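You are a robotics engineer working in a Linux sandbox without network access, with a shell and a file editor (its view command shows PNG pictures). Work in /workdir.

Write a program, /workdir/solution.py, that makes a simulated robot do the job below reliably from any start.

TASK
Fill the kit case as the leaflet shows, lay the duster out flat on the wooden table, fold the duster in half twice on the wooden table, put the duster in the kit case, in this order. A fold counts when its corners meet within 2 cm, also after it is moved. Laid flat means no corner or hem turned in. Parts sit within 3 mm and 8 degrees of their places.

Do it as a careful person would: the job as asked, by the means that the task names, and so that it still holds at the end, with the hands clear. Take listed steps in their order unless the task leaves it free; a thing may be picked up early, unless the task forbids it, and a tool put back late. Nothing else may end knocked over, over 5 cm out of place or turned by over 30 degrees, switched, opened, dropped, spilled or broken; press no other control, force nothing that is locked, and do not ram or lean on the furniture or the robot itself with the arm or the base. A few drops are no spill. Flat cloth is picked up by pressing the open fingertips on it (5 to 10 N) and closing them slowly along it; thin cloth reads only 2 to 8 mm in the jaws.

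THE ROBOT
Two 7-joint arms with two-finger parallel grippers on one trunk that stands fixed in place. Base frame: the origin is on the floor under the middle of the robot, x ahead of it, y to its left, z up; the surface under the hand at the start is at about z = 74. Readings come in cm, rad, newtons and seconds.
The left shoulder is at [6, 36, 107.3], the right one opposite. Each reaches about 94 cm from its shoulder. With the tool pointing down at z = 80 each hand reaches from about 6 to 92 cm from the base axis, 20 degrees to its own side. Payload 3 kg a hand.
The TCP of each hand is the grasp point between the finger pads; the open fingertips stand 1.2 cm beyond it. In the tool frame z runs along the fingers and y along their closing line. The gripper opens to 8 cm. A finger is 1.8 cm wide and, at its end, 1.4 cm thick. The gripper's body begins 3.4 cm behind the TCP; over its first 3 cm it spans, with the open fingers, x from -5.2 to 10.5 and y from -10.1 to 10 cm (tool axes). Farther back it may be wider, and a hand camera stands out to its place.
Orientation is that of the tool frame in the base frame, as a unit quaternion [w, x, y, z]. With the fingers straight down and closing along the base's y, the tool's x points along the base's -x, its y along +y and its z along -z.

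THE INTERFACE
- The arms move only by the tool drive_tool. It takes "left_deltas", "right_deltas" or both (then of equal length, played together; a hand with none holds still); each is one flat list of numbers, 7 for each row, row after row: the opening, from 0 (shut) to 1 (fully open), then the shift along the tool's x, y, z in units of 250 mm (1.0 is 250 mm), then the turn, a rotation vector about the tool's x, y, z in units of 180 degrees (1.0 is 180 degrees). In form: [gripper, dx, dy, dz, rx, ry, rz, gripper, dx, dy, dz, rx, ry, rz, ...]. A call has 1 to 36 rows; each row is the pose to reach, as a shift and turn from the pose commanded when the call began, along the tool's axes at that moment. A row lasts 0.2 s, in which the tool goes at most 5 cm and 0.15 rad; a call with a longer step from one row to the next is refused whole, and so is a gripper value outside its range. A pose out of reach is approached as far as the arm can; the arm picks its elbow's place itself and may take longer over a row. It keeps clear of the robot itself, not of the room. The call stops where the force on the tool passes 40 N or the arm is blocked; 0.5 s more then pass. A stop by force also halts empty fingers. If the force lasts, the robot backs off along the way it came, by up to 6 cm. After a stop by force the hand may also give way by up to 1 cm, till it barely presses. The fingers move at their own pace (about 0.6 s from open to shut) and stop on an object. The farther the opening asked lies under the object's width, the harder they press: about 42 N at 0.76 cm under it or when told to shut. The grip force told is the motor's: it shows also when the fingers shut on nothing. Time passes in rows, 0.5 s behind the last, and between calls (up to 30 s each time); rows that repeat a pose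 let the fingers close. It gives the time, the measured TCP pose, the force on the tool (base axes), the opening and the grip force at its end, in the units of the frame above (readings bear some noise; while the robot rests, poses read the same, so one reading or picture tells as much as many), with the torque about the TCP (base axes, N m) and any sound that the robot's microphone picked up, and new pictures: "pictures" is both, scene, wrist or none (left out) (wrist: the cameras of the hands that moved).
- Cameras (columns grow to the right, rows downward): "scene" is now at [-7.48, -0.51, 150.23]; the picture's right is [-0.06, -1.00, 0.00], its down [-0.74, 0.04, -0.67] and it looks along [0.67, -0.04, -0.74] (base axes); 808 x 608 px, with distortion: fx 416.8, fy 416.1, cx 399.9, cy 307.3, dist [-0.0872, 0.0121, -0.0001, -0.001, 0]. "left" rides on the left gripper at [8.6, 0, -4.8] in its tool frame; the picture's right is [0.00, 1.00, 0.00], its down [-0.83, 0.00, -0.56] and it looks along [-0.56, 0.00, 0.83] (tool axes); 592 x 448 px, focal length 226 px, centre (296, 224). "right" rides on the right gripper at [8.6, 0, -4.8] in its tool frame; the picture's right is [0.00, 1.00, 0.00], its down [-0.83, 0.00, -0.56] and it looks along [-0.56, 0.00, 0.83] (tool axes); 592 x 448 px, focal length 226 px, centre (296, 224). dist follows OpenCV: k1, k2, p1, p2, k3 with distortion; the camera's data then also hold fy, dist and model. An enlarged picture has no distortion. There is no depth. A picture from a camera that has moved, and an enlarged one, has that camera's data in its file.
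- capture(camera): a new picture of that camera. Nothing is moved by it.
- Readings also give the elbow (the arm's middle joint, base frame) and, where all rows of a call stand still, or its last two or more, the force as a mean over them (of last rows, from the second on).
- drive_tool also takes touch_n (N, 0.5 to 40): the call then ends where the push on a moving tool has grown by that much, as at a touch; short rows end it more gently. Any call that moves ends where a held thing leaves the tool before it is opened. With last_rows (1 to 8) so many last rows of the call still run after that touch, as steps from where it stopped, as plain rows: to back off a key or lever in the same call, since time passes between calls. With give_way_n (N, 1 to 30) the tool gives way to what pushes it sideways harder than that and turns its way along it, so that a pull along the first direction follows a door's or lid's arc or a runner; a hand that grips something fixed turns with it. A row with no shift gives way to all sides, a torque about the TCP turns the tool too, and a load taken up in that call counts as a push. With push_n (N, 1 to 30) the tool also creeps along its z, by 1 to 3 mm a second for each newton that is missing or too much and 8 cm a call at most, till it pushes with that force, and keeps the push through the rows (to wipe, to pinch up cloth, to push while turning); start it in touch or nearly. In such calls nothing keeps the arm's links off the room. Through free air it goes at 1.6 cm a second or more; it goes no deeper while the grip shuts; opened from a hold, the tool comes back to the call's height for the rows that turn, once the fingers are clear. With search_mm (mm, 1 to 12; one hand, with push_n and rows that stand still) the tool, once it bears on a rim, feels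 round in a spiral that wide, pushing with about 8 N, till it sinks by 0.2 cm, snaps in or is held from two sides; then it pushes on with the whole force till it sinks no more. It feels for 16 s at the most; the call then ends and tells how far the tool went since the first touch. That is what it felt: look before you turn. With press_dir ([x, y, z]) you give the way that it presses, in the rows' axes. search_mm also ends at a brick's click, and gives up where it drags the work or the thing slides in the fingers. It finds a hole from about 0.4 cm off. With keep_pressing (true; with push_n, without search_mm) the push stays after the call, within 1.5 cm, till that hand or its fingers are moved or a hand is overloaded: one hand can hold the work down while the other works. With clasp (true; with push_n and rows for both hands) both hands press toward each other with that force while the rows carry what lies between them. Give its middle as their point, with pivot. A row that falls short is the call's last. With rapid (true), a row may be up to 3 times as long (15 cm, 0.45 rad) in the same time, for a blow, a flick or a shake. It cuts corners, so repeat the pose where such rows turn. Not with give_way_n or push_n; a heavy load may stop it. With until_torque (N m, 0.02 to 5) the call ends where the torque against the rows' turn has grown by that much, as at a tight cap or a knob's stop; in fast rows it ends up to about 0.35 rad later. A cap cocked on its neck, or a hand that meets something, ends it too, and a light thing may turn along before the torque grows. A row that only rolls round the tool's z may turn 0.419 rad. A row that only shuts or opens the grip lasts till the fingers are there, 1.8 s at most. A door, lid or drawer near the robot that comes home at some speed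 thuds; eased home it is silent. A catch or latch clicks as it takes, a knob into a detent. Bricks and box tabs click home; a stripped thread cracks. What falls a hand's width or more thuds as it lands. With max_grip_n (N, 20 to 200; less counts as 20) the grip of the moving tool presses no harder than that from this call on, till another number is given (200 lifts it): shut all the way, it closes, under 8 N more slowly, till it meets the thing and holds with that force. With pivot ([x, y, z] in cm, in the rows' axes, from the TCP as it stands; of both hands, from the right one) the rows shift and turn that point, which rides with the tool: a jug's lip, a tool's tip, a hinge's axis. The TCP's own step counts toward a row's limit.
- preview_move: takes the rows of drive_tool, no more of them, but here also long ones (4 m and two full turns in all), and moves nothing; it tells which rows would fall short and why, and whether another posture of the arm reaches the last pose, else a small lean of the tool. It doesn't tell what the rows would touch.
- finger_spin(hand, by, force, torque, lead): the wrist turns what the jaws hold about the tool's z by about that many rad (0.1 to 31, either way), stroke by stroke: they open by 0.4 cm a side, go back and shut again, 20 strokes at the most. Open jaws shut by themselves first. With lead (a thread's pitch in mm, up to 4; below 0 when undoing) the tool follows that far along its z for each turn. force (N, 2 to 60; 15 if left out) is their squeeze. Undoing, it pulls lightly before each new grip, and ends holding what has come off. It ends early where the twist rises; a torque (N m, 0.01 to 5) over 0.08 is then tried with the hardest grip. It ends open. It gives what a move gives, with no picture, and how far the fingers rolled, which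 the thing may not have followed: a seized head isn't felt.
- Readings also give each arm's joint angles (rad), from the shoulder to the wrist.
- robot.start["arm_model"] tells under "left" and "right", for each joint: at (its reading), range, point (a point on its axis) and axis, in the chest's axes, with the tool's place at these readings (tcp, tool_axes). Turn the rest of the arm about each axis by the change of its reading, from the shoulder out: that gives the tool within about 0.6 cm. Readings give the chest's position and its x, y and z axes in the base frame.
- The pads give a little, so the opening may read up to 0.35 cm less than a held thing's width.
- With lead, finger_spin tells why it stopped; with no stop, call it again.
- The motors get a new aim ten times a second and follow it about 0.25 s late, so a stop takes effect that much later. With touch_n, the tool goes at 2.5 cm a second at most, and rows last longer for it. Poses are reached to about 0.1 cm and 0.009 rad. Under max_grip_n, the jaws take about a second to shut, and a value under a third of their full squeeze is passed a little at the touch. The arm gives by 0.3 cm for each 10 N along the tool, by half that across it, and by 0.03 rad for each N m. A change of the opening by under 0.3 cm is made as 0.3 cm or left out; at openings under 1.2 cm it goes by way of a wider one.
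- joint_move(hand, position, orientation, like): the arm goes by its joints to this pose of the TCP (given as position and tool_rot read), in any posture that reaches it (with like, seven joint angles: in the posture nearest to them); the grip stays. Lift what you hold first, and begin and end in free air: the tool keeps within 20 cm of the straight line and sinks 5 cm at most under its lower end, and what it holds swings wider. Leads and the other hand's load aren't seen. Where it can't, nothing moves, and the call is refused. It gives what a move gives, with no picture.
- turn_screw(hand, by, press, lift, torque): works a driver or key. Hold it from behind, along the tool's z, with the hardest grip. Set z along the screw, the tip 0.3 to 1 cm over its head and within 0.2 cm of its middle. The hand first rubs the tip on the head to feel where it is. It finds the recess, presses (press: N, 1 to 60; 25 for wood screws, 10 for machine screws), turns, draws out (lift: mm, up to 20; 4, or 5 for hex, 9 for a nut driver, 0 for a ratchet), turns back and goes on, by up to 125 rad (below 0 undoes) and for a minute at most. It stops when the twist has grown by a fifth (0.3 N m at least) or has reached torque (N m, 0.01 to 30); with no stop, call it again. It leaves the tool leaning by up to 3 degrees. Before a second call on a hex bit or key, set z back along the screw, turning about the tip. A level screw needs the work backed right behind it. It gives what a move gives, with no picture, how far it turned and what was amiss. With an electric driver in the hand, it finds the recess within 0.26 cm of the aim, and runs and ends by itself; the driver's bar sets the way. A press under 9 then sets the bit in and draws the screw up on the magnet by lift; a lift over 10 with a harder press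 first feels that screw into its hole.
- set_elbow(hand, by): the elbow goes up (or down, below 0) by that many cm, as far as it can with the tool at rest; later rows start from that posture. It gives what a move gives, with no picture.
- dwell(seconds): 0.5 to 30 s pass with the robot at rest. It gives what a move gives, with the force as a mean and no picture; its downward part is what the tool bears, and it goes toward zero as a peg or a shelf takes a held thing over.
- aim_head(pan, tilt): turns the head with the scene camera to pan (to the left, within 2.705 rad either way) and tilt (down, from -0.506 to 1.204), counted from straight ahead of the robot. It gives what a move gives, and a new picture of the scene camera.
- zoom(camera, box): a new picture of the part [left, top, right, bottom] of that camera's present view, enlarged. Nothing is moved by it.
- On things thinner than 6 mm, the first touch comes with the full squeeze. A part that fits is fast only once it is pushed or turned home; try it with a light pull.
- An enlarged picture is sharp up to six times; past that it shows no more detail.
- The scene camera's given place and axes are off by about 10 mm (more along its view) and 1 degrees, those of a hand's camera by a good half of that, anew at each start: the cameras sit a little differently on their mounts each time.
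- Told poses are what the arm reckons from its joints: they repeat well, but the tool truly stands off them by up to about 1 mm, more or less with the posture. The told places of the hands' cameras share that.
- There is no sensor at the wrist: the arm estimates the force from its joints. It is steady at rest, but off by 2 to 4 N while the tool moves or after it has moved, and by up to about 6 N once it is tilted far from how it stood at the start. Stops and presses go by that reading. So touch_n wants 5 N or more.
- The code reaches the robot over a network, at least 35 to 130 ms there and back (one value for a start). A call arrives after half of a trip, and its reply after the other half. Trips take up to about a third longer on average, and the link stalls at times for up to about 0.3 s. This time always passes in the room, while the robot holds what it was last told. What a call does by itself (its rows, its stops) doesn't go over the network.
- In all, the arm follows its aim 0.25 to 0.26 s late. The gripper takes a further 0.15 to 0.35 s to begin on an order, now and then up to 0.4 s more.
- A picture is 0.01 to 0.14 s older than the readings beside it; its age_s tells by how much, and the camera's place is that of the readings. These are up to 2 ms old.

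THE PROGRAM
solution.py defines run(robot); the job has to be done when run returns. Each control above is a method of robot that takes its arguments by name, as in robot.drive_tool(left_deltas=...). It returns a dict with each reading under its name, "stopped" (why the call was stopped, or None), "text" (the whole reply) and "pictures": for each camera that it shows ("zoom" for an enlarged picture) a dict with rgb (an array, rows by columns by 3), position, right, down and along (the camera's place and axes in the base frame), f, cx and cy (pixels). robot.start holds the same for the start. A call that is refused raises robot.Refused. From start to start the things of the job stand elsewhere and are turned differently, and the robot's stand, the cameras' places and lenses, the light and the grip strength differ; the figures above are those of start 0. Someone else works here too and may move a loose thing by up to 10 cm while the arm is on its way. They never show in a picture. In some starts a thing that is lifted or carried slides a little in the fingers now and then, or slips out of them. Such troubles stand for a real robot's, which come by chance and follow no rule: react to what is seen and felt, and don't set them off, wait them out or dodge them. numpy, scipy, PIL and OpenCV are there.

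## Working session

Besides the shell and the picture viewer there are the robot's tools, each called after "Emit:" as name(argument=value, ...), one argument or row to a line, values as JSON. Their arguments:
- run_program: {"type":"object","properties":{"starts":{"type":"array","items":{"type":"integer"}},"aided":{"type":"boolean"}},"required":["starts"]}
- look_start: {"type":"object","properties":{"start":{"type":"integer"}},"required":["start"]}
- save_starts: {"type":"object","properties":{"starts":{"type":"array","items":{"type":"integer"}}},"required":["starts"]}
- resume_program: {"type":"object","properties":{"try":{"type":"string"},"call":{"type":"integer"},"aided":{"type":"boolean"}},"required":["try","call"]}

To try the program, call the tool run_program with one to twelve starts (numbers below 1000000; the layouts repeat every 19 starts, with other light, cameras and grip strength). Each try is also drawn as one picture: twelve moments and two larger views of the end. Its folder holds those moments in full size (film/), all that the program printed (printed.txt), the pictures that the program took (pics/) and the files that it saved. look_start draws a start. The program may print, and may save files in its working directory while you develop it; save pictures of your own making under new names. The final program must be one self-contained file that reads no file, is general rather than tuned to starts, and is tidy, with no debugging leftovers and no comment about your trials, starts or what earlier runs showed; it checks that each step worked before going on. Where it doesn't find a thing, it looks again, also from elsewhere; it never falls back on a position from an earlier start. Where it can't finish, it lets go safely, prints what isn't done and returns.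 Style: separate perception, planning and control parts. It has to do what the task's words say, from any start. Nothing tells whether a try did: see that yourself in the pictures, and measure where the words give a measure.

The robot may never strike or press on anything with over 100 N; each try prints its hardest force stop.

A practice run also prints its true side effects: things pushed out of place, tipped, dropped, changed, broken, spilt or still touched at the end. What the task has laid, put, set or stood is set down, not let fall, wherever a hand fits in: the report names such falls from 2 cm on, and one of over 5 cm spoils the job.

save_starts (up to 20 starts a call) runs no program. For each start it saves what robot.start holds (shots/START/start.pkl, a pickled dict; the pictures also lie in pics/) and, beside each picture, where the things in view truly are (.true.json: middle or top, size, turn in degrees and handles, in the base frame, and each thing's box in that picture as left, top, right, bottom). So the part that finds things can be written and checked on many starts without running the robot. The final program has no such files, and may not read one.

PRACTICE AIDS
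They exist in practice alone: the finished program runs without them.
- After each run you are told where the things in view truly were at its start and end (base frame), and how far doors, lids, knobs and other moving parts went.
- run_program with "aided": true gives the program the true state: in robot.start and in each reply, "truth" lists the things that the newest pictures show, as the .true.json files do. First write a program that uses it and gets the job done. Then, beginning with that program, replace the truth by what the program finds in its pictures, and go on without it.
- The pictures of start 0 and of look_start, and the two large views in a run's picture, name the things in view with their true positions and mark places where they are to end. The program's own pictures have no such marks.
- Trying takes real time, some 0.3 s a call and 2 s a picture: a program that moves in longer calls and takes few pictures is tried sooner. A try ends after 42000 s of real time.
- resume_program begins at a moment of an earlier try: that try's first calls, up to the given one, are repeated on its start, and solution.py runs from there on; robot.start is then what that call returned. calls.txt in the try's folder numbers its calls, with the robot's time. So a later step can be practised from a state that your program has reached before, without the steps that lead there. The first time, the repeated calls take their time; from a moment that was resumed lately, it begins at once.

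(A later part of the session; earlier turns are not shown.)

```bash
cd /workdir && cat src/h_plan_duster.py
```

```text
PINCH_Z = TABLE_Z + FINGERTIP + 0.2


def tipped(point, *angles):
    """The pose in which the middle between the fingertips is at a point."""
    return Pose(point - Pose((0, 0, 0), *angles).place([0, 0, FINGERTIP]), *angles)


class Pinch:
    """Where open fingertips close on the cloth: pressed on it, or with no `push`, from either side of it."""

    def __init__(self, site, yaw, pitch, opening, push=7.0, floor=TABLE_Z, roll=0.0):
        self.pose = resting(tipped(at(site, floor), yaw, pitch, roll), opening, floor + 0.15)
        self.opening, self.push = opening, push

    def shifted(self, shift):
        other = copy.copy(self)
        other.pose = self.pose.shifted(shift)
        return other

    def fingertips(self):
        """The corners of the two fingertips' ends."""
        half = self.opening / 2
        return self.pose.place([[[x, side * y, FINGERTIP] for x in (-0.9, 0.9) for y in (half, half + 1.4)]
                                for side in (-1, 1)])


def poses_of(pinches):
    return {hand: pinch.pose for hand, pinch in pinches.items()}


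class Pair:
    """Two hands that hold the duster between them, and move as one."""

    def __init__(self, step):
        across = (step["left"].position - step["right"].position)[:2]
        self.middle = (step["left"].position + step["right"].position)[:2] / 2
        self.span = float(np.linalg.norm(across))
        self.turn = wrap(bearing(across) - 90)
        self.angles = {hand: unwound(hand, step[hand]).angles - [self.turn, 0, 0] for hand in HANDS}

    def splayed(self, angle, lean):
        """The pair whose jaws close at this angle to the held edge, mirroring each other, and lean toward the robot."""
        pair = copy.copy(self)
        yaws = {hand: yaw - wrap(yaw - SIDE[hand] * angle, 180) for hand, (yaw, _, _) in self.angles.items()}
        pair.angles = {hand: np.array([yaw, *-lean * heading(yaw)]) for hand, yaw in yaws.items()}
        return pair

    def step(self, middle, z, span=None, turn=0.0):
        half = heading(90 + turn) * (self.span if span is None else span) / 2
        return {hand: leaned_into_reach(hand, Pose(at(middle + SIDE[hand] * half, z),
                                                   *self.angles[hand] + [turn, 0, 0]))
                for hand in HANDS}

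    def can_turn(self, middle, turn=0.0):
        """Whether both wrists get to this turn without unwinding."""
        return all(abs(self.angles[hand][0] + turn - WRIST_MIDDLE[hand]
                       - bearing(pose.position - SHOULDER[hand])) < 150
                   for hand, pose in self.step(middle, 100, None, turn).items())

    def swing(self, middle, low, high, turn=0.0):
        """Steps that lift the duster straight up to `low`, then carry and turn it on the way up."""
        return [self.step(self.middle + (middle - self.middle) * share, low + (high - low) * share ** 0.7,
                          None, self.turn + (turn - self.turn) * share) for share in np.linspace(0, 1, 6)]


def landed(step):
    """The step with the hands so low that their fingers can just open."""
    return {hand: resting(pose, 7.0, TABLE_Z + 0.45) for hand, pose in step.items()}


class Spread:
    """A plan to hold the duster up taut by two tips, and to draw it down on the table.

    The hands start to lift it from the step `held`, and lay it through the (x, z) of `path`.
    That leaves `slack` cm of its length in wrinkles.
    """

    def __init__(self, pinches, held, pair, lane, path, slack):
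        self.pinches, self.held, self.pair = pinches, held, pair
        self.lane, self.path, self.slack = lane, path, slack
        self.way = np.sign(path[-1][0] - path[0][0])
        self.hang = np.array([min(path[0][0], path[-1][0]) + (16 if self.way > 0 else 12), lane])

    def lift(self):
        return Pair(self.held).swing(self.hang, 90, self.path[0][1])

    def takes(self):
        """(pinches, steps that follow them): a hand that has to make room for the other comes first."""
        early = {hand: pinch for hand, pinch in self.pinches.items() if self.held[hand] is not pinch.pose}
        late = {hand: pinch for hand, pinch in self.pinches.items() if hand not in early}
        return [({hand: pinch}, [{hand: pinch.pose.shifted(UP * 4)}, {hand: self.held[hand]}])
                for hand, pinch in early.items()] + [(late, self.lift())]

    def stretched(self):
        return Pair(self.held).step(self.hang, self.path[0][1], min(Pair(poses_of(self.pinches)).span + 16, 44))

    def lay(self, span):
        places = [*self.path[:-2], *np.linspace(*self.path[-2:], 4)]
        steps = [self.pair.step((x, self.lane + max(span - 31, 0) / 2), z, span) for x, z in places]
        return steps[:-1] + [landed(steps[-1])]


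class Fold:
    """A plan to lift the flat duster by its middle line, and to lay it down doubled round `centre`.

    The hanging halves are drawn in over the table's front edge, which brushes both backward.
    """
    OPENING = 5.5

    def __init__(self, pinches, front, centre):
        self.pinches, self.front, self.centre = pinches, front, centre
        self.pair, self.length = Pair(poses_of(pinches)), HALF_FOLD - self.OPENING / 2

    def step(self, x, z):
        return self.pair.step(np.array([x, self.centre[1]]), z)

    def lift(self):
        z = PINCH_Z + self.length + 3.2
        return self.pair.swing(np.array([self.front + 5, self.centre[1]]), z, z) + [self.step(self.front - 2, z)]

    def lay(self):
        z, end = PINCH_Z + self.length - 3.5, self.centre[0] + self.length - HALF_FOLD / 2 + 0.7
        places = [(self.front - 2, z), *np.linspace((self.front + 9, z), (end, PINCH_Z + 0.9), 6)[:-1]]
        return [self.step(*place) for place in places] + [landed(self.step(end, PINCH_Z))]

    def push_over(self):
        """(step, opening) with which the jaws open on the move, so that the crease falls forward."""
        last = self.lay()[-1]
        return [({hand: pose.shifted([x, 0, up]) for hand, pose in last.items()}, opening)
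                for x, up, opening in (*np.linspace((0, 0, 0), (4.5, 0.1, 3), 7)[1:],
                                       *np.linspace((4.5, 0.1, 3), (5.5, 5, 3), 5)[1:])]


def slant_of(corners):
    """How far the folded duster with these corners is turned from lying square to the table's edge."""
    return bearing(corners[:2].sum(0) - corners[2:].sum(0) - perp(corners[1:3].sum(0) - corners[::3].sum(0)))


class Scoop:
    """A plan to take the folded duster by a corner that hangs over the table's front edge.

    The fingers point along the bearing `way`, and down. One of them comes up under the
    corner, and the other closes down on it.
    """
    OVERHANG, BITE, ROLL = 2.8, 2.9, 38

    def __init__(self, hand, front, corner, slant, way):
        self.hand, self.side = hand, np.sign(way)
        self.attitude = Pose((0, 0, 0), way - 90 * self.side, 0, self.ROLL * self.side)
        x = front - 0.35 - 0.9 * abs(heading(way)[1])
        self.entry = at(corner + heading(slant) * (x - corner[0]), TABLE_Z)
        self.held = self.entry[:2] + [0, self.side * self.BITE]      # the duster's point at the fingertips
        self.pitch = slant - 45 - way        # the hand's pitch when the diagonal of a square hangs plumb

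    def step(self, under, up, opening=FULL_OPENING):
        """The step in which the lower fingertip is so far under the corner, and so far above the table."""
        fingertip = self.attitude.place([0, -self.side * opening / 2, FINGERTIP])
        return {self.hand: self.attitude.moved_to(self.entry + [0, self.side * under, up] - fingertip)}

    def way_in(self):
        return [self.step(*place) for place in ((-3, 6), (-3, -3), (1.7, -3), (2.0, -1.2), (self.BITE, 0.6))]

    def closing(self):
        """(step, opening) with which the jaws shut, while the lower finger keeps its place under the cloth."""
        return [(self.step(self.BITE, 0.6 + (FULL_OPENING - opening) * 0.15, max(opening, 0.6)), opening)
                for opening in (*np.linspace(FULL_OPENING, 0.6, 9)[1:], 0.0)]

    def undoing(self):
        """(step, opening) with which the jaws lay the corner back, and leave it."""
        return self.closing()[-2::-1] + [(self.step(*place), FULL_OPENING) for place in ((1, 0), (-3, 0), (-3, 6))]

    def lift(self):
        """Steps that peel a square off the table along its diagonal."""
        start, inward = self.closing()[-1][0][self.hand].position, at(heading(-45), 0)
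        return [{self.hand: leaned_into_reach(self.hand, Pose(start + inward * along + UP * up, 45, pitch, roll))}
                for along, up, pitch, roll in ((2, 5, self.pitch / 2, -30), (7, 13, self.pitch, -15),
                                               (14, 26, self.pitch, 0))]


class Turnover:
    """A plan to carry the right end of the duster, folded once, over on to its left end.

    The left hand scoops its two corners, and the right hand pinches the end of the crease.
    The hands lean away from each other, since one arm has to pass behind the other.
    """
    # share of the way, height, the left hand's pitch and roll, the right hand's lean
    RISE = ((0.06, 3.5, -14, 30, 18), (0.2, 8, -20, 18, 22), (0.38, 11.8, -14, 8, 26), (0.5, 12.4, -8, 2, 27))
    FALL = ((0.6, 10.6, -2, -5, 27), (0.73, 7.8, 2, -14, 27), (0.88, 3.4, 2, -23, 24), (0.97, 0.8, 0, -25, 20),
            (1.0, 0.0, 0, -25, 19))

    def __init__(self, front, corners, way):
        slant = slant_of(corners)
        inward, along = heading(slant), heading(slant + 90)
        self.scoop = Scoop("left", front, corners[3], slant, way)
        self.pinches = [Pinch(corners[0] + along * 2.2 - inward * 1.55, slant + 180, -16, 5.0, 9.0, roll=roll)
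                        for roll in (-3, -5, 0)]
        self.bite = np.array([inward, along]) @ (self.scoop.held - corners[3])
        self.starts = [pose.place([0, 0, FINGERTIP])
                       for pose in (self.scoop.closing()[-1][0]["left"], self.pinches[-1].pose)]
        self.aim_at(corners[2], corners[1])

    def aim_at(self, near, far):
        """Sets the places of the two corners of the end that stays."""
        self.near, self.far, self.slant = near, far, bearing(far - near)
        inward, self.along = heading(self.slant), heading(self.slant + 90)
        self.ends = [at(near + inward * (self.bite[0] - 0.95) - self.along * (self.bite[1] - 0.25), TABLE_Z + 1.7),
                     at(far - inward * 2.4 - self.along * 3.8, TABLE_Z + 1.9)]

    def step(self, share, up, pitch, roll, lean):
        left, right = (start + (end - start) * share + UP * up for start, end in zip(self.starts, self.ends))
        return {"left": tipped(left, self.slant * min(2 * share, 1) - 0.85 * roll, pitch, roll),
                "right": leaned_into_reach("right", tipped(right, self.slant + 180, -lean))}

    def rise(self):
        return [self.step(*row) for row in self.RISE]

    def fall(self):
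        return [self.step(*row) for row in self.FALL]

    def letting_go(self, hand):
        """(step, opening) with which a hand's rear finger lays over what the jaws have held upright."""
        length, up, roll = (3.5, 1.2, 0) if hand == "left" else (6.0, 0.5, -15)
        pose = self.fall()[-1][hand]
        moves = [(share, up * share) for share in np.linspace(0, 1, 3 + int(length))[1:]]
        moves += [(1, up + more) for more in (1, 2, 3.5)]
        return [({hand: tipped(pose.place([0, 0, FINGERTIP]) + at(self.along * length * share, z),
                               *pose.angles + [0, 0, roll * share])}, min(length * share, 3.0)) for share, z in moves]


def hems(sheet, trailing):
    """(cost, tip, tip) of the stretches of the outline that may be hems, counter-clockwise.

    The duster's own corners stand far out and are pointed. Those that trailed when it was
    last laid (`trailing` is 1 for the far side, -1 for the near) lie most openly.
    """
    ends = [sheet.tip_at(tip.index + way * int(run / OUTLINE_STEP - 3))
            for tip in sheet.tips if tip.crisp for way, run in zip((-1, 1), tip.runs)]
    ends = [end for end in ends if dist(end.place, sheet.tip_near(end.place).place) > 4]
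    found = []
    for a, b in itertools.permutations(sheet.tips + ends, 2):
        length, count = dist(a.place, b.place), (b.index - a.index) % len(sheet.outline)
        if 19 < length < DUSTER_SIDE + 2.5 and count < len(sheet.outline) / 2:
            doubt = sum(np.clip(tip.angle - 92, 0, 50) / 21 - dist(tip.place, sheet.middle) / 6 - 0.25 * tip.crisp
                        for tip in (a, b))
            trailed = max(trailing * (tip.place - sheet.middle)[0] for tip in (a, b))
            too_long = max(length - DUSTER_SIDE - (sheet.area > 850), 0)
            found.append((5.5 + doubt + 3.7 * too_long - trailed / 36, a, b))
    return found


def side_of(a, b):
    """Where the hem from tip a to tip b lies: 0 on the far side, 1 left, -1 right, 2 next to the robot."""
    facing = wrap(bearing(b.place - a.place) - 90)
    return 2 if abs(facing) > 125 else int(np.sign(facing)) * int(abs(facing) > 45)


def likely_corners(sheet):
    """The tips: first those that stand out like the duster's own corners and lie near the robot."""
    return cheapest((max(tip.angle, 90) - 40 * tip.crisp - 4 * np.clip(min(tip.runs), 10, 20)
                     - 2 * dist(tip.place, sheet.middle) + tip.place[0], tip) for tip in sheet.tips)


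def kite_flank(sheet, head):
    """The point on the side of the trailing end, after the duster was dragged by `head`."""
    spokes = sheet.outline - head.place
    reach = np.linalg.norm(spokes, axis=1)
    aside = np.abs(spokes @ perp(unit(spokes[reach.argmax()])))
    return sheet.tip_at(int(np.where(reach > min(DUSTER_SIDE, reach.max() - 3), aside, -1).argmax()))


class DusterPlanner:
    """Works out where the hands take the duster, and where they lay it down."""

    def __init__(self, table, case):
        self.table, self.case = table, case
        self.obstacles = fixtures(table) + case_solids(case) + [
            Solid.box(case.place([ROW_X, 0], TABLE_Z), [3.0, 10.0, 10.0], about(UP, case.yaw))]
        self.case_side = case.place([CASE_HALF, CASE_HALF * [-1, 1]])[:, 1].max()
        self.lane = max(self.case_side + 20, 0.0)
        # the slant and the y of its right end with which the duster, folded once, suits both arms
        self.strip_slant = -np.clip(56.5 - 1.3 * table.front, 11, 24)
        self.strip_end = max(self.case_side + 4.2 - 0.31 * self.strip_slant,
                             np.interp(table.front, (25, 30, 45), (-12, -18, -16)))
        self.refused = []            # (hand, pose) of pinches that the arms couldn't get to

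    def allows(self, pinches):
        """Whether the hands fit at these pinches, with their fingertips on the table."""
        step = poses_of(pinches)
        if any(hand in step and dist(step[hand].position, pose.position) < 2
               and dist(step[hand].axes, pose.axes) < 0.15 for hand, pose in self.refused):
            return False
        return (all(self.table.holds(pinch.fingertips(), -0.3).all()
                    and is_free(self.obstacles, {hand: pinch.pose}, pinch.opening)
                    for hand, pinch in pinches.items())
                and (len(step) < 2 or min(arms_gap({hand: pose.raised_to(z) for hand, pose in step.items()})
                                          for z in (PINCH_Z, 90)) > 0.6))

    def easiest(self, hand, pinches, shift=np.zeros(3)):
        """(cost, pinch) of the pinch that suits the arm best among those that fit, also when shifted; or None."""
        rated = sorted(((abs(pinch.pose.angles[1]) / 12 + strain(hand, pinch.pose), pinch) for pinch in pinches),
                       key=lambda choice: choice[0])
        return next(((cost, pinch) for cost, pinch in rated if self.allows({hand: pinch})
                     and (not shift.any() or self.allows({hand: pinch.shifted(shift)}))), None)

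    def pinches(self, hand, sheet, tip, leeway=5.0):
        """(cost, pinch) of the ways to take a tip from either side of it, at most `leeway` too far inside."""
        depth, opening = np.clip(2.1 / np.tan(np.radians(tip.angle / 2)), 1.3, 3.5), 7.5 if tip.angle < 125 else 5.0
        choices = []
        for skew, flip in itertools.product((0, -15, 15), (0, 180)):
            aside = 0.55 * np.sign(skew) * np.sin(np.radians(tip.angle))
            for more in np.arange(0, leeway + 0.1, 1.25):
                site = tip.place + tip.inward * (depth + more) - perp(tip.inward) * aside
                choice = self.easiest(hand, (Pinch(site, bearing(tip.inward) + skew + flip, pitch, opening,
                                                   floor=self.case.floor(site)) for pitch in (0, -12, 12, -24, 24)))
                if choice:
                    cost = abs(skew) / 8 + 2 * more + choice[0] + (wrist_turn(hand, choice[1].pose) / 150) ** 2
                    choices.append((cost, choice[1]))
                    break
        for _, pinch in choices:
            if max(sheet.depth(corners).max() for corners in pinch.fingertips()) < 0.25:
                pinch.push = 0.0
        return choices

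    def drag(self, hand):
        """Steps that hang the duster from one hand and draw it out along the table, to the left."""
        x, y = max(self.table.front + 16, 46), np.clip(self.case_side + 10, -16, self.table.left - 52)
        places = ((x, y, 123), (x, y + 3, 118), (x, y + 24, 94), (x, y + 45, PINCH_Z + 1))
        if hand == "right":
            places = ((x - 4, self.lane - 5, 116), (x, self.lane, 100), (x, self.lane + 12, PINCH_Z + 2))
        return [{hand: leaned_into_reach(hand, Pose(place, WRIST_MIDDLE[hand]))} for place in places]

    def holding(self, pinches, may_swing):
        """The step from which both hands lift the duster, or None.

        Where the arms would be in each other's way, the far hand first swings its tip aside.
        """
        step = poses_of(pinches)
        near, far = sorted(HANDS, key=lambda hand: step[hand].position[0])
        pair = Pair(step)
        for swing in np.sign(pair.turn) * np.array([0, -25, -45, -60] if may_swing and abs(pair.turn) > 40 else [0]):
            held = dict(step)
            if swing:
                spoke = heading(bearing(step[far].position - step[near].position) + swing) * min(pair.span + 1, 25)
                held[far] = leaned_into_reach(far, Pose(at(step[near].position[:2] + spoke, PINCH_Z + 6),
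                                                        *step[far].angles + [swing, 0, 0]))
            if is_free(self.obstacles, {far: held[far]}) and all(
                    arms_gap(step, 2.5) > 0.6 for step in (held, *Pair(held).swing(pair.middle, 90, 100)[:3])):
                return held
        return None

    def spread(self, sheet, a, b, is_hem, leeway=5.0):
        """The best plan to spread the duster from two tips, or None.

        A hem is laid with the same face up, since turning it over twists its corners. Where that
        allows, it is drawn away from the robot, so that the table's edge wipes the trailing hem open.
        """
        away = is_hem and side_of(a, b) != 2
        tips = (b, a) if away or b.place[1] > a.place[1] else (a, b)
        turn, across = wrap(bearing(tips[0].place - tips[1].place) - 90), perp(unit(b.place - a.place))
        options = cheapest((first + second + sum(abs(wrap(pinch.pose.yaw - turn)) for pinch in (left, right)) / 120,
                            {"left": left, "right": right}) for (first, left), (second, right) in itertools.product(
                                *(self.pinches(hand, sheet, tip, leeway) for hand, tip in zip(HANDS, tips))))
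        options = (pinches for pinches in options if Pair(poses_of(pinches)).can_turn((self.table.front + 14, self.lane)))
        for pinches in itertools.islice(options, 8):
            held, inset = self.holding(pinches, away), abs((Pair(poses_of(pinches)).middle - a.place) @ across)
            plan = held and self.fit_spread(pinches, held, away, np.clip(inset, 1.2, 3.0), is_hem)
            if plan:
                return plan
        return None

    def path(self, lane, away, inset, is_hem, slack):
        """The (x, z) through which the hands lay the duster between the table's edge and the leaflet."""
        front, back = self.table.front, self.table.clear_to(lane - 19, lane + 19) - 0.7
        margin = np.clip(back - front - DUSTER_SIDE - 0.5, 1.7, 3.5) if is_hem else 9.0
        length = DUSTER_SIDE - inset
        z, first = PINCH_Z + length, min(back, front + 42)
        if away:
            return [(front - 3, z + 3), (front - 3, z - 7), (front + margin + 7.5, z - 7),
                    (front + margin + length - slack, PINCH_Z)]
        return [(first, z + 4), (first - 0.5, z), (first - 4, z - 1.5), (front + margin + inset, PINCH_Z)]

    def fit_spread(self, pinches, held, away, inset, is_hem):
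        """The plan that takes the duster from these pinches clear of the room, or None."""
        for slack, (splay, lean), lane in itertools.product(
                (0, 2, 4) if away else (0,), ((45, 0), (25, 0), (25, 12), (0, 0), (0, 12), (0, 22), (60, 0)),
                self.lane + np.array([0, 5])):
            path = self.path(lane, away, inset, is_hem, slack)
            pair = Pair(poses_of(pinches)).splayed(splay if away else -splay, lean)
            if all(pair.can_turn(np.array([x, lane])) for x, _ in path):
                plan = Spread(pinches, held, pair, lane, path, slack)
                *steps, last = plan.lay(DUSTER_SIDE - 2.5)
                if is_free(self.obstacles, last, 7.0) and all(
                        is_free(self.obstacles, step) for step in steps[:2] + plan.lift()[1::2]):
                    return plan
        return None

    def fetch(self, tip, length):
        """(hand, press, shift) of a stroke that slides a tip so far toward the middle of the work space, or None."""
        shift = at(unit([self.table.front + 16, self.lane] - tip.place) * length, 0)
        hands = sorted(HANDS, key=lambda hand: dist(SHOULDER[hand][:2], tip.place))
        for inside, hand in itertools.product((3.3, 5.5, 8), hands):
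            press = self.stroke(hand, tip.place + tip.inward * inside, shift)
            if press:
                return hand, press, shift
        return None

    def fetches(self, sheet, tips):
        """The shortest strokes after which the hem between two tips can be taken well; None if there are none.

        A tip that needn't move has no stroke.
        """
        strokes = [{0: None, **{length: self.fetch(tip, length) for length in (4.5, 8, 11)}} for tip in tips]
        for lengths in sorted(itertools.product(*strokes), key=sum)[:12]:
            chosen = [options[length] for options, length in zip(strokes, lengths)]
            if all(stroke or not length for stroke, length in zip(chosen, lengths)):
                moved = [tip.shifted(stroke[2][:2] * 0.8) if stroke else tip for tip, stroke in zip(tips, chosen)]
                if self.spread(sheet, *moved, True, 0.0):
                    return chosen
        return None

    def stroke(self, hand, site, shift):
        """The press of shut fingertips on a site, from which they are free to slide by `shift`; or None."""
        for yaws in ((0, 180), (30, -30, 60, -60, 90, -90)):
            choice = self.easiest(hand, (Pinch(site, yaw, pitch, 0.0, 6.0) for yaw in yaws
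                                         for pitch in (0, 8, -8, 16, -16)), shift)
            if choice:
                return choice[1]
        return None

    def smoothing(self, sheet):
        """(presses, shifts) that draw the corners of a nearly flat duster out square, two at a time."""
        corners = sheet.quadrilateral()
        middle = corners.mean(0)
        turn = np.mean([wrap(bearing(corner - middle) - 45, 90) for corner in corners])
        spokes = heading(turn - 45 + 90 * np.arange(4)).T
        tips = np.array([max(corner, sheet.outline[(sheet.outline @ spoke).argmax()], key=spoke.dot)
                         for corner, spoke in zip(corners, spokes)])
        square = spokes * (DUSTER_SIDE + 0.4) / np.sqrt(2)
        back = self.table.clear_to(middle[1] - 19, middle[1] + 19)
        middle[0] = min(max(middle[0], self.table.front + 1 + square[:, 0].max()), back - 1.5 - square[:, 0].max())
        shifts, strokes = middle + square - tips, []
        for way, ends in sorted(((1, [1, 0]), (-1, [2, 3])), key=lambda hem: hem[0] * shifts[hem[1], 0].sum()):
            pulls = {hand: np.array([way * max(way * shifts[k, 0], 0), shifts[k, 1], 0]) for hand, k in zip(HANDS, ends)}
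            presses = {hand: self.stroke(hand, tips[k] - spokes[k] * 2.7, pulls[hand]) for hand, k in zip(HANDS, ends)}
            if all(presses.values()) and self.allows(presses):
                strokes.append((presses, pulls))
        return strokes

    def first_fold(self, corners, trailing):
        """The plan for the flat duster with these corners, or None.

        The middle line is measured from the hem that trailed, since that one lies without slack.
        """
        ends = {}
        for hand, far, near in (("right", *corners[[0, 3]]), ("left", *corners[[1, 2]])):
            slack = np.clip(DUSTER_SIDE - dist(far, near), 0, 1.2)
            ends[hand] = (far + near) / 2 + unit(near - far) * trailing * slack / 2
        across = unit(ends["left"] - ends["right"])
        choices = {hand: self.easiest(hand, (Pinch(end - SIDE[hand] * across * 1.3, bearing(-SIDE[hand] * across),
                                                   pitch, Fold.OPENING) for pitch in (0, 8, 14)))
                   for hand, end in ends.items()}
        pinches = {hand: choice[1] for hand, choice in choices.items() if choice}
        if len(pinches) < 2 or not self.allows(pinches):
            return None
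        for x, y in itertools.product((14, 12.5, 16), (0, 3, -3, 6)):
            plan = Fold(pinches, self.table.front, np.array([self.table.front + x, self.strip_end + HALF_FOLD + y]))
            if plan.pair.can_turn(plan.centre) and all(
                    is_free(self.obstacles, step, 3.0) for step in plan.lift()[-2:] + plan.lay()):
                return plan
        return None

    def slide(self, corners, k, y, slant, sites, opening, leeway):
        """(presses, shifts, turn) that slide the folded duster till its k-th corner overhangs at y, with this slant.

        None if it lies so within `leeway`, and nothing if the hands can't press on their `sites`.
        """
        goal, turn = np.array([self.table.front - Scoop.OVERHANG, y]), slant - slant_of(corners)
        if np.all(np.abs([*(goal - corners[k]), turn]) < leeway * np.array([1, 3.5, 6])):
            return None
        shifts = {hand: at(goal + about(UP, turn)[:2, :2] @ (site - corners[k]) - site, 0) for hand, site in sites.items()}
        choices = {hand: self.easiest(hand, (Pinch(site, slant - turn, pitch, opening) for pitch in (0, 8, 16, -8)),
                                      shifts[hand]) for hand, site in sites.items()}
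        return ({hand: choice[1] for hand, choice in choices.items()}, shifts, turn) if all(choices.values()) else ()

    def slide_half(self, corners, leeway):
        inward, along = heading(slant_of(corners)), heading(slant_of(corners) + 90)
        sites = {"left": corners[2] + inward * 5.5 - along * 4, "right": corners[3] + inward * 5.5 + along * 4}
        return self.slide(corners, 3, self.strip_end, self.strip_slant, sites, 3.0, leeway)

    def slide_quarter(self, corners, leeway):
        site = corners.mean(0) - heading(slant_of(corners)) * 2
        y = np.clip(corners[2, 1], self.case_side + 20, self.strip_end + 26)
        return self.slide(corners, 2, y, 0.0, {"left": site}, 6.5, leeway)

    def turnovers(self, corners):
        """The plans to fold the duster the second time, the best first."""
        plans = (Turnover(self.table.front, corners, way) for way in (58, 64, 70))
        return [plan for plan in plans if self.allows({"right": plan.pinches[0]})]

    def scoops(self, corners):
        """The plans to take the folded duster by its four overhanging corners, the best first."""
        return [Scoop("right", self.table.front, corners[2], slant_of(corners), way) for way in (-58, -64, -70)]

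    def in_tray(self, along, up, pitch, roll, opening=0.0):
        """A step over the tray's diagonal, in which the hand keeps as much of its pitch as it has room for."""
        place = self.case.place(TRAY_MIDDLE + heading(-45) * along, TRAY_Z + up)
        poses = [leaned_into_reach("right", Pose(place, self.case.yaw + 45, less, roll))
                 for less in np.linspace(pitch, 0, 8)]
        return {"right": max(poses, key=lambda pose: min(clearance(self.obstacles, pose, opening), 0.6))}

    def stow(self, scoop):
        """Steps that lay the hanging duster in the tray, from its far right corner to its near left."""
        return [self.in_tray(along, up, scoop.pitch, roll) for along, up, roll in (
            (9, 28, 0), (9, 22, 0), (3, 17, -8), (-3, 10.5, -15), (-6.8, 5, -15), (-7.2, 2.7, -15))]

    def is_stowed(self, sheet):
        """Whether this is the outline of the duster lying neatly folded on the tray's floor."""
        inside = np.abs(self.case.local(sheet.outline) - TRAY_MIDDLE) < TRAY_HALF + 0.5
        return bool(inside.all()) and sheet.is_quarter(0.7)

    def leave(self, scoop):
        """(step, opening) with which the upper finger lays the held corners over, and the hand leaves the tray."""
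        places = [*np.linspace((-7.2, 2.7, -15, 0), (-10, 4.4, -10, 4), 7)[1:],
                  *np.linspace((-10, 4.4, -10, 4), (-12, 9, 0, 4), 6)[1:]]
        return [(self.in_tray(along, up, scoop.pitch / 2, roll, opening), opening) for along, up, roll, opening in places]
```

```bash
cd /workdir && cat src/e_sheet.py
```

```text
DUSTER_SIDE = 33.3
HALF_FOLD = DUSTER_SIDE / 2
OUTLINE_STEP = 0.25


class Tip:
    """A convex corner of the duster's outline; `crisp` if two hems lie flat and meet in it."""

    def __init__(self, index, place, angle, inward, runs=(0.0, 0.0), crisp=False):
        self.index, self.place, self.angle, self.inward = index, place, angle, inward
        self.runs, self.crisp = runs, crisp

    def shifted(self, shift):
        return Tip(self.index, self.place + shift, self.angle, self.inward)


class Sheet:
    """The duster's outline as it is seen from above."""

    def __init__(self, plan, threshold):
        self.low, self.cell = plan.low, plan.cell
        blue = cv2.GaussianBlur(blueness(plan.rgb), (0, 0), 1) * plan.seen
        mask = ndimage.binary_opening(blue > threshold, iterations=2)
        mask = ndimage.binary_fill_holes(largest_patch(mask, blue > 0.33))
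        self.area = mask.sum() * self.cell ** 2
        self.found = self.area > 60
        if not self.found:
            return
        self.middle = plan.places[mask].mean(0)
        self.inside = self.cell * np.where(mask, ndimage.distance_transform_edt(mask) - 0.5,
                                           0.5 - ndimage.distance_transform_edt(~mask))
        self.outline = self.trace(mask)
        self.tips = self.find_tips()

    def trace(self, mask):
        """Evenly spaced points round the mask, counter-clockwise."""
        contours = cv2.findContours(np.uint8(mask), cv2.RETR_EXTERNAL, cv2.CHAIN_APPROX_NONE)[0]
        ring = self.low + self.cell * max(contours, key=len)[:, 0, ::-1]
        if cv2.contourArea(np.float32(ring), True) < 0:
            ring = ring[::-1]
        ring = ndimage.uniform_filter1d(ring, 3, axis=0, mode="wrap")
        way = np.r_[0, np.cumsum(np.linalg.norm(np.diff(ring, axis=0), axis=1))]
        steps = np.arange(0, way[-1], OUTLINE_STEP)
        return np.stack([np.interp(steps, way, ring[:, k]) for k in (0, 1)], 1)

    def depth(self, points):
        """How far points lie inside the outline."""
        cells = (np.asarray(points, float)[..., :2] - self.low) / self.cell
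        return ndimage.map_coordinates(self.inside, np.moveaxis(np.atleast_2d(cells), -1, 0),
                                       order=1, cval=-9.0)

    def stretch(self, first, count):
        return self.outline[(first + np.sign(count) * np.arange(abs(count) + 1)) % len(self.outline)]

    @staticmethod
    def bulge(line):
        """How far a stretch of the outline strays from its chord."""
        return float(np.abs((line - line[0]) @ perp(unit(line[-1] - line[0]))).max())

    def straight_run(self, index, way):
        count = 8
        while count < 150 and self.bulge(self.stretch(index, way * (count + 4))) < 0.8:
            count += 4
        return count * OUTLINE_STEP

    def find_tips(self, span=12):
        ahead, behind = (np.roll(self.outline, k, 0) - self.outline for k in (-span, span))
        angles = np.degrees(np.arctan2(behind[:, 1], behind[:, 0])
                            - np.arctan2(ahead[:, 1], ahead[:, 0])) % 360
        sharpest = ndimage.minimum_filter1d(angles, 2 * span + 1, mode="wrap")
        return [Tip(i, self.outline[i], angles[i], heading(bearing(ahead[i]) + angles[i] / 2),
                    (self.straight_run(i, -1), self.straight_run(i, 1)), self.is_crisp(i))
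                for i in np.flatnonzero((angles == sharpest) & (angles < 140))]

    def is_crisp(self, index):
        sides = [self.stretch(index + 4 * way, 28 * way) for way in (-1, 1)]
        normals = [perp(unit(side[-6:].mean(0) - side[:6].mean(0))) for side in sides]
        across = [side @ normal for side, normal in zip(sides, normals)]
        apex = np.linalg.lstsq(normals, np.mean(across, axis=1), rcond=None)[0]
        return (max(np.abs(values - values.mean()).max() for values in across) < 0.19
                and abs(normals[0] @ normals[1]) < 0.3 and dist(apex, self.outline[index]) < 0.55)

    def tip_near(self, point):
        return min(self.tips, key=lambda tip: dist(tip.place, point[:2]))

    def tip_at(self, index):
        """Any point of the outline, treated as a tip."""
        index %= len(self.outline)
        along = unit(self.stretch(index, 8)[-1] - self.stretch(index, -8)[-1])
        return Tip(index, self.outline[index], 180.0, perp(along))

    def quadrilateral(self):
        """The corners of the four straight lines that most of the outline follows.

        They run counter-clockwise from the far right one.
        """
        box = cv2.boxPoints(cv2.minAreaRect(np.float32(self.outline)))
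        angles = wrap(bearing(box[1] - box[0]), 90) + np.array([0.0, 90, 180, 270])
        offsets = (self.outline @ heading(angles)).max(0)
        for _ in range(3):
            side = (self.outline @ heading(angles) - offsets).argmax(1)
            fit = optimize.least_squares(
                lambda q: np.r_[(self.outline * heading(q[4:][side]).T).sum(1) - q[side],
                                (q[4:] - angles) / 20],
                [*offsets, *angles], loss="soft_l1", f_scale=0.2).x
            offsets, angles = fit[:4], fit[4:]
        return np.array([np.linalg.solve(heading(angles[[k - 1, k]]).T, offsets[[k - 1, k]])
                         for k in range(4)])

    def folded_corners(self):
        """The corners of the folded duster. The near ones are reckoned from the far, since they may droop."""
        corners = self.quadrilateral()
        for far, near in ((0, 3), (1, 2)):
            corners[near] = corners[far] + unit(corners[near] - corners[far]) * HALF_FOLD
        return corners

    def sides(self):
        corners = self.quadrilateral()
        return np.linalg.norm(corners - np.roll(corners, 1, 0), axis=1)

    def bluntness(self):
        """How far the outline keeps away from a corner of its four sides, at its worst."""
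        return float(-self.depth(self.quadrilateral()).min())

    def shortfall(self):
        """How far the outline falls short of the duster's full spread, at its worst."""
        corners = self.quadrilateral()
        rim = np.linspace(corners, np.roll(corners, 1, 0), 20).reshape(-1, 2)
        return float(max(-self.depth(rim).min(), (DUSTER_SIDE - self.sides().min()) * 0.6))

    def measures(self, least, most):
        """Whether the right, far, left and near side and the area lie between these bounds."""
        sizes = np.r_[self.sides(), self.area]
        return bool(np.all((sizes > least) & (sizes < most)))

    def is_half(self):
        """Whether the outline is that of the duster neatly folded once, along the table's edge."""
        return self.measures([16.0, 32.5, 16.0, 32.5, 535], [17.1, 34.1, 17.1, 34.2, 572])

    def is_quarter(self, squeeze=0.0):
        """Whether the outline is that of the duster neatly folded twice, and pushed together by `squeeze` at most."""
        return self.measures([16.2 - squeeze] * 4 + [274 - 9 * squeeze], [17.3] * 4 + [291])
```

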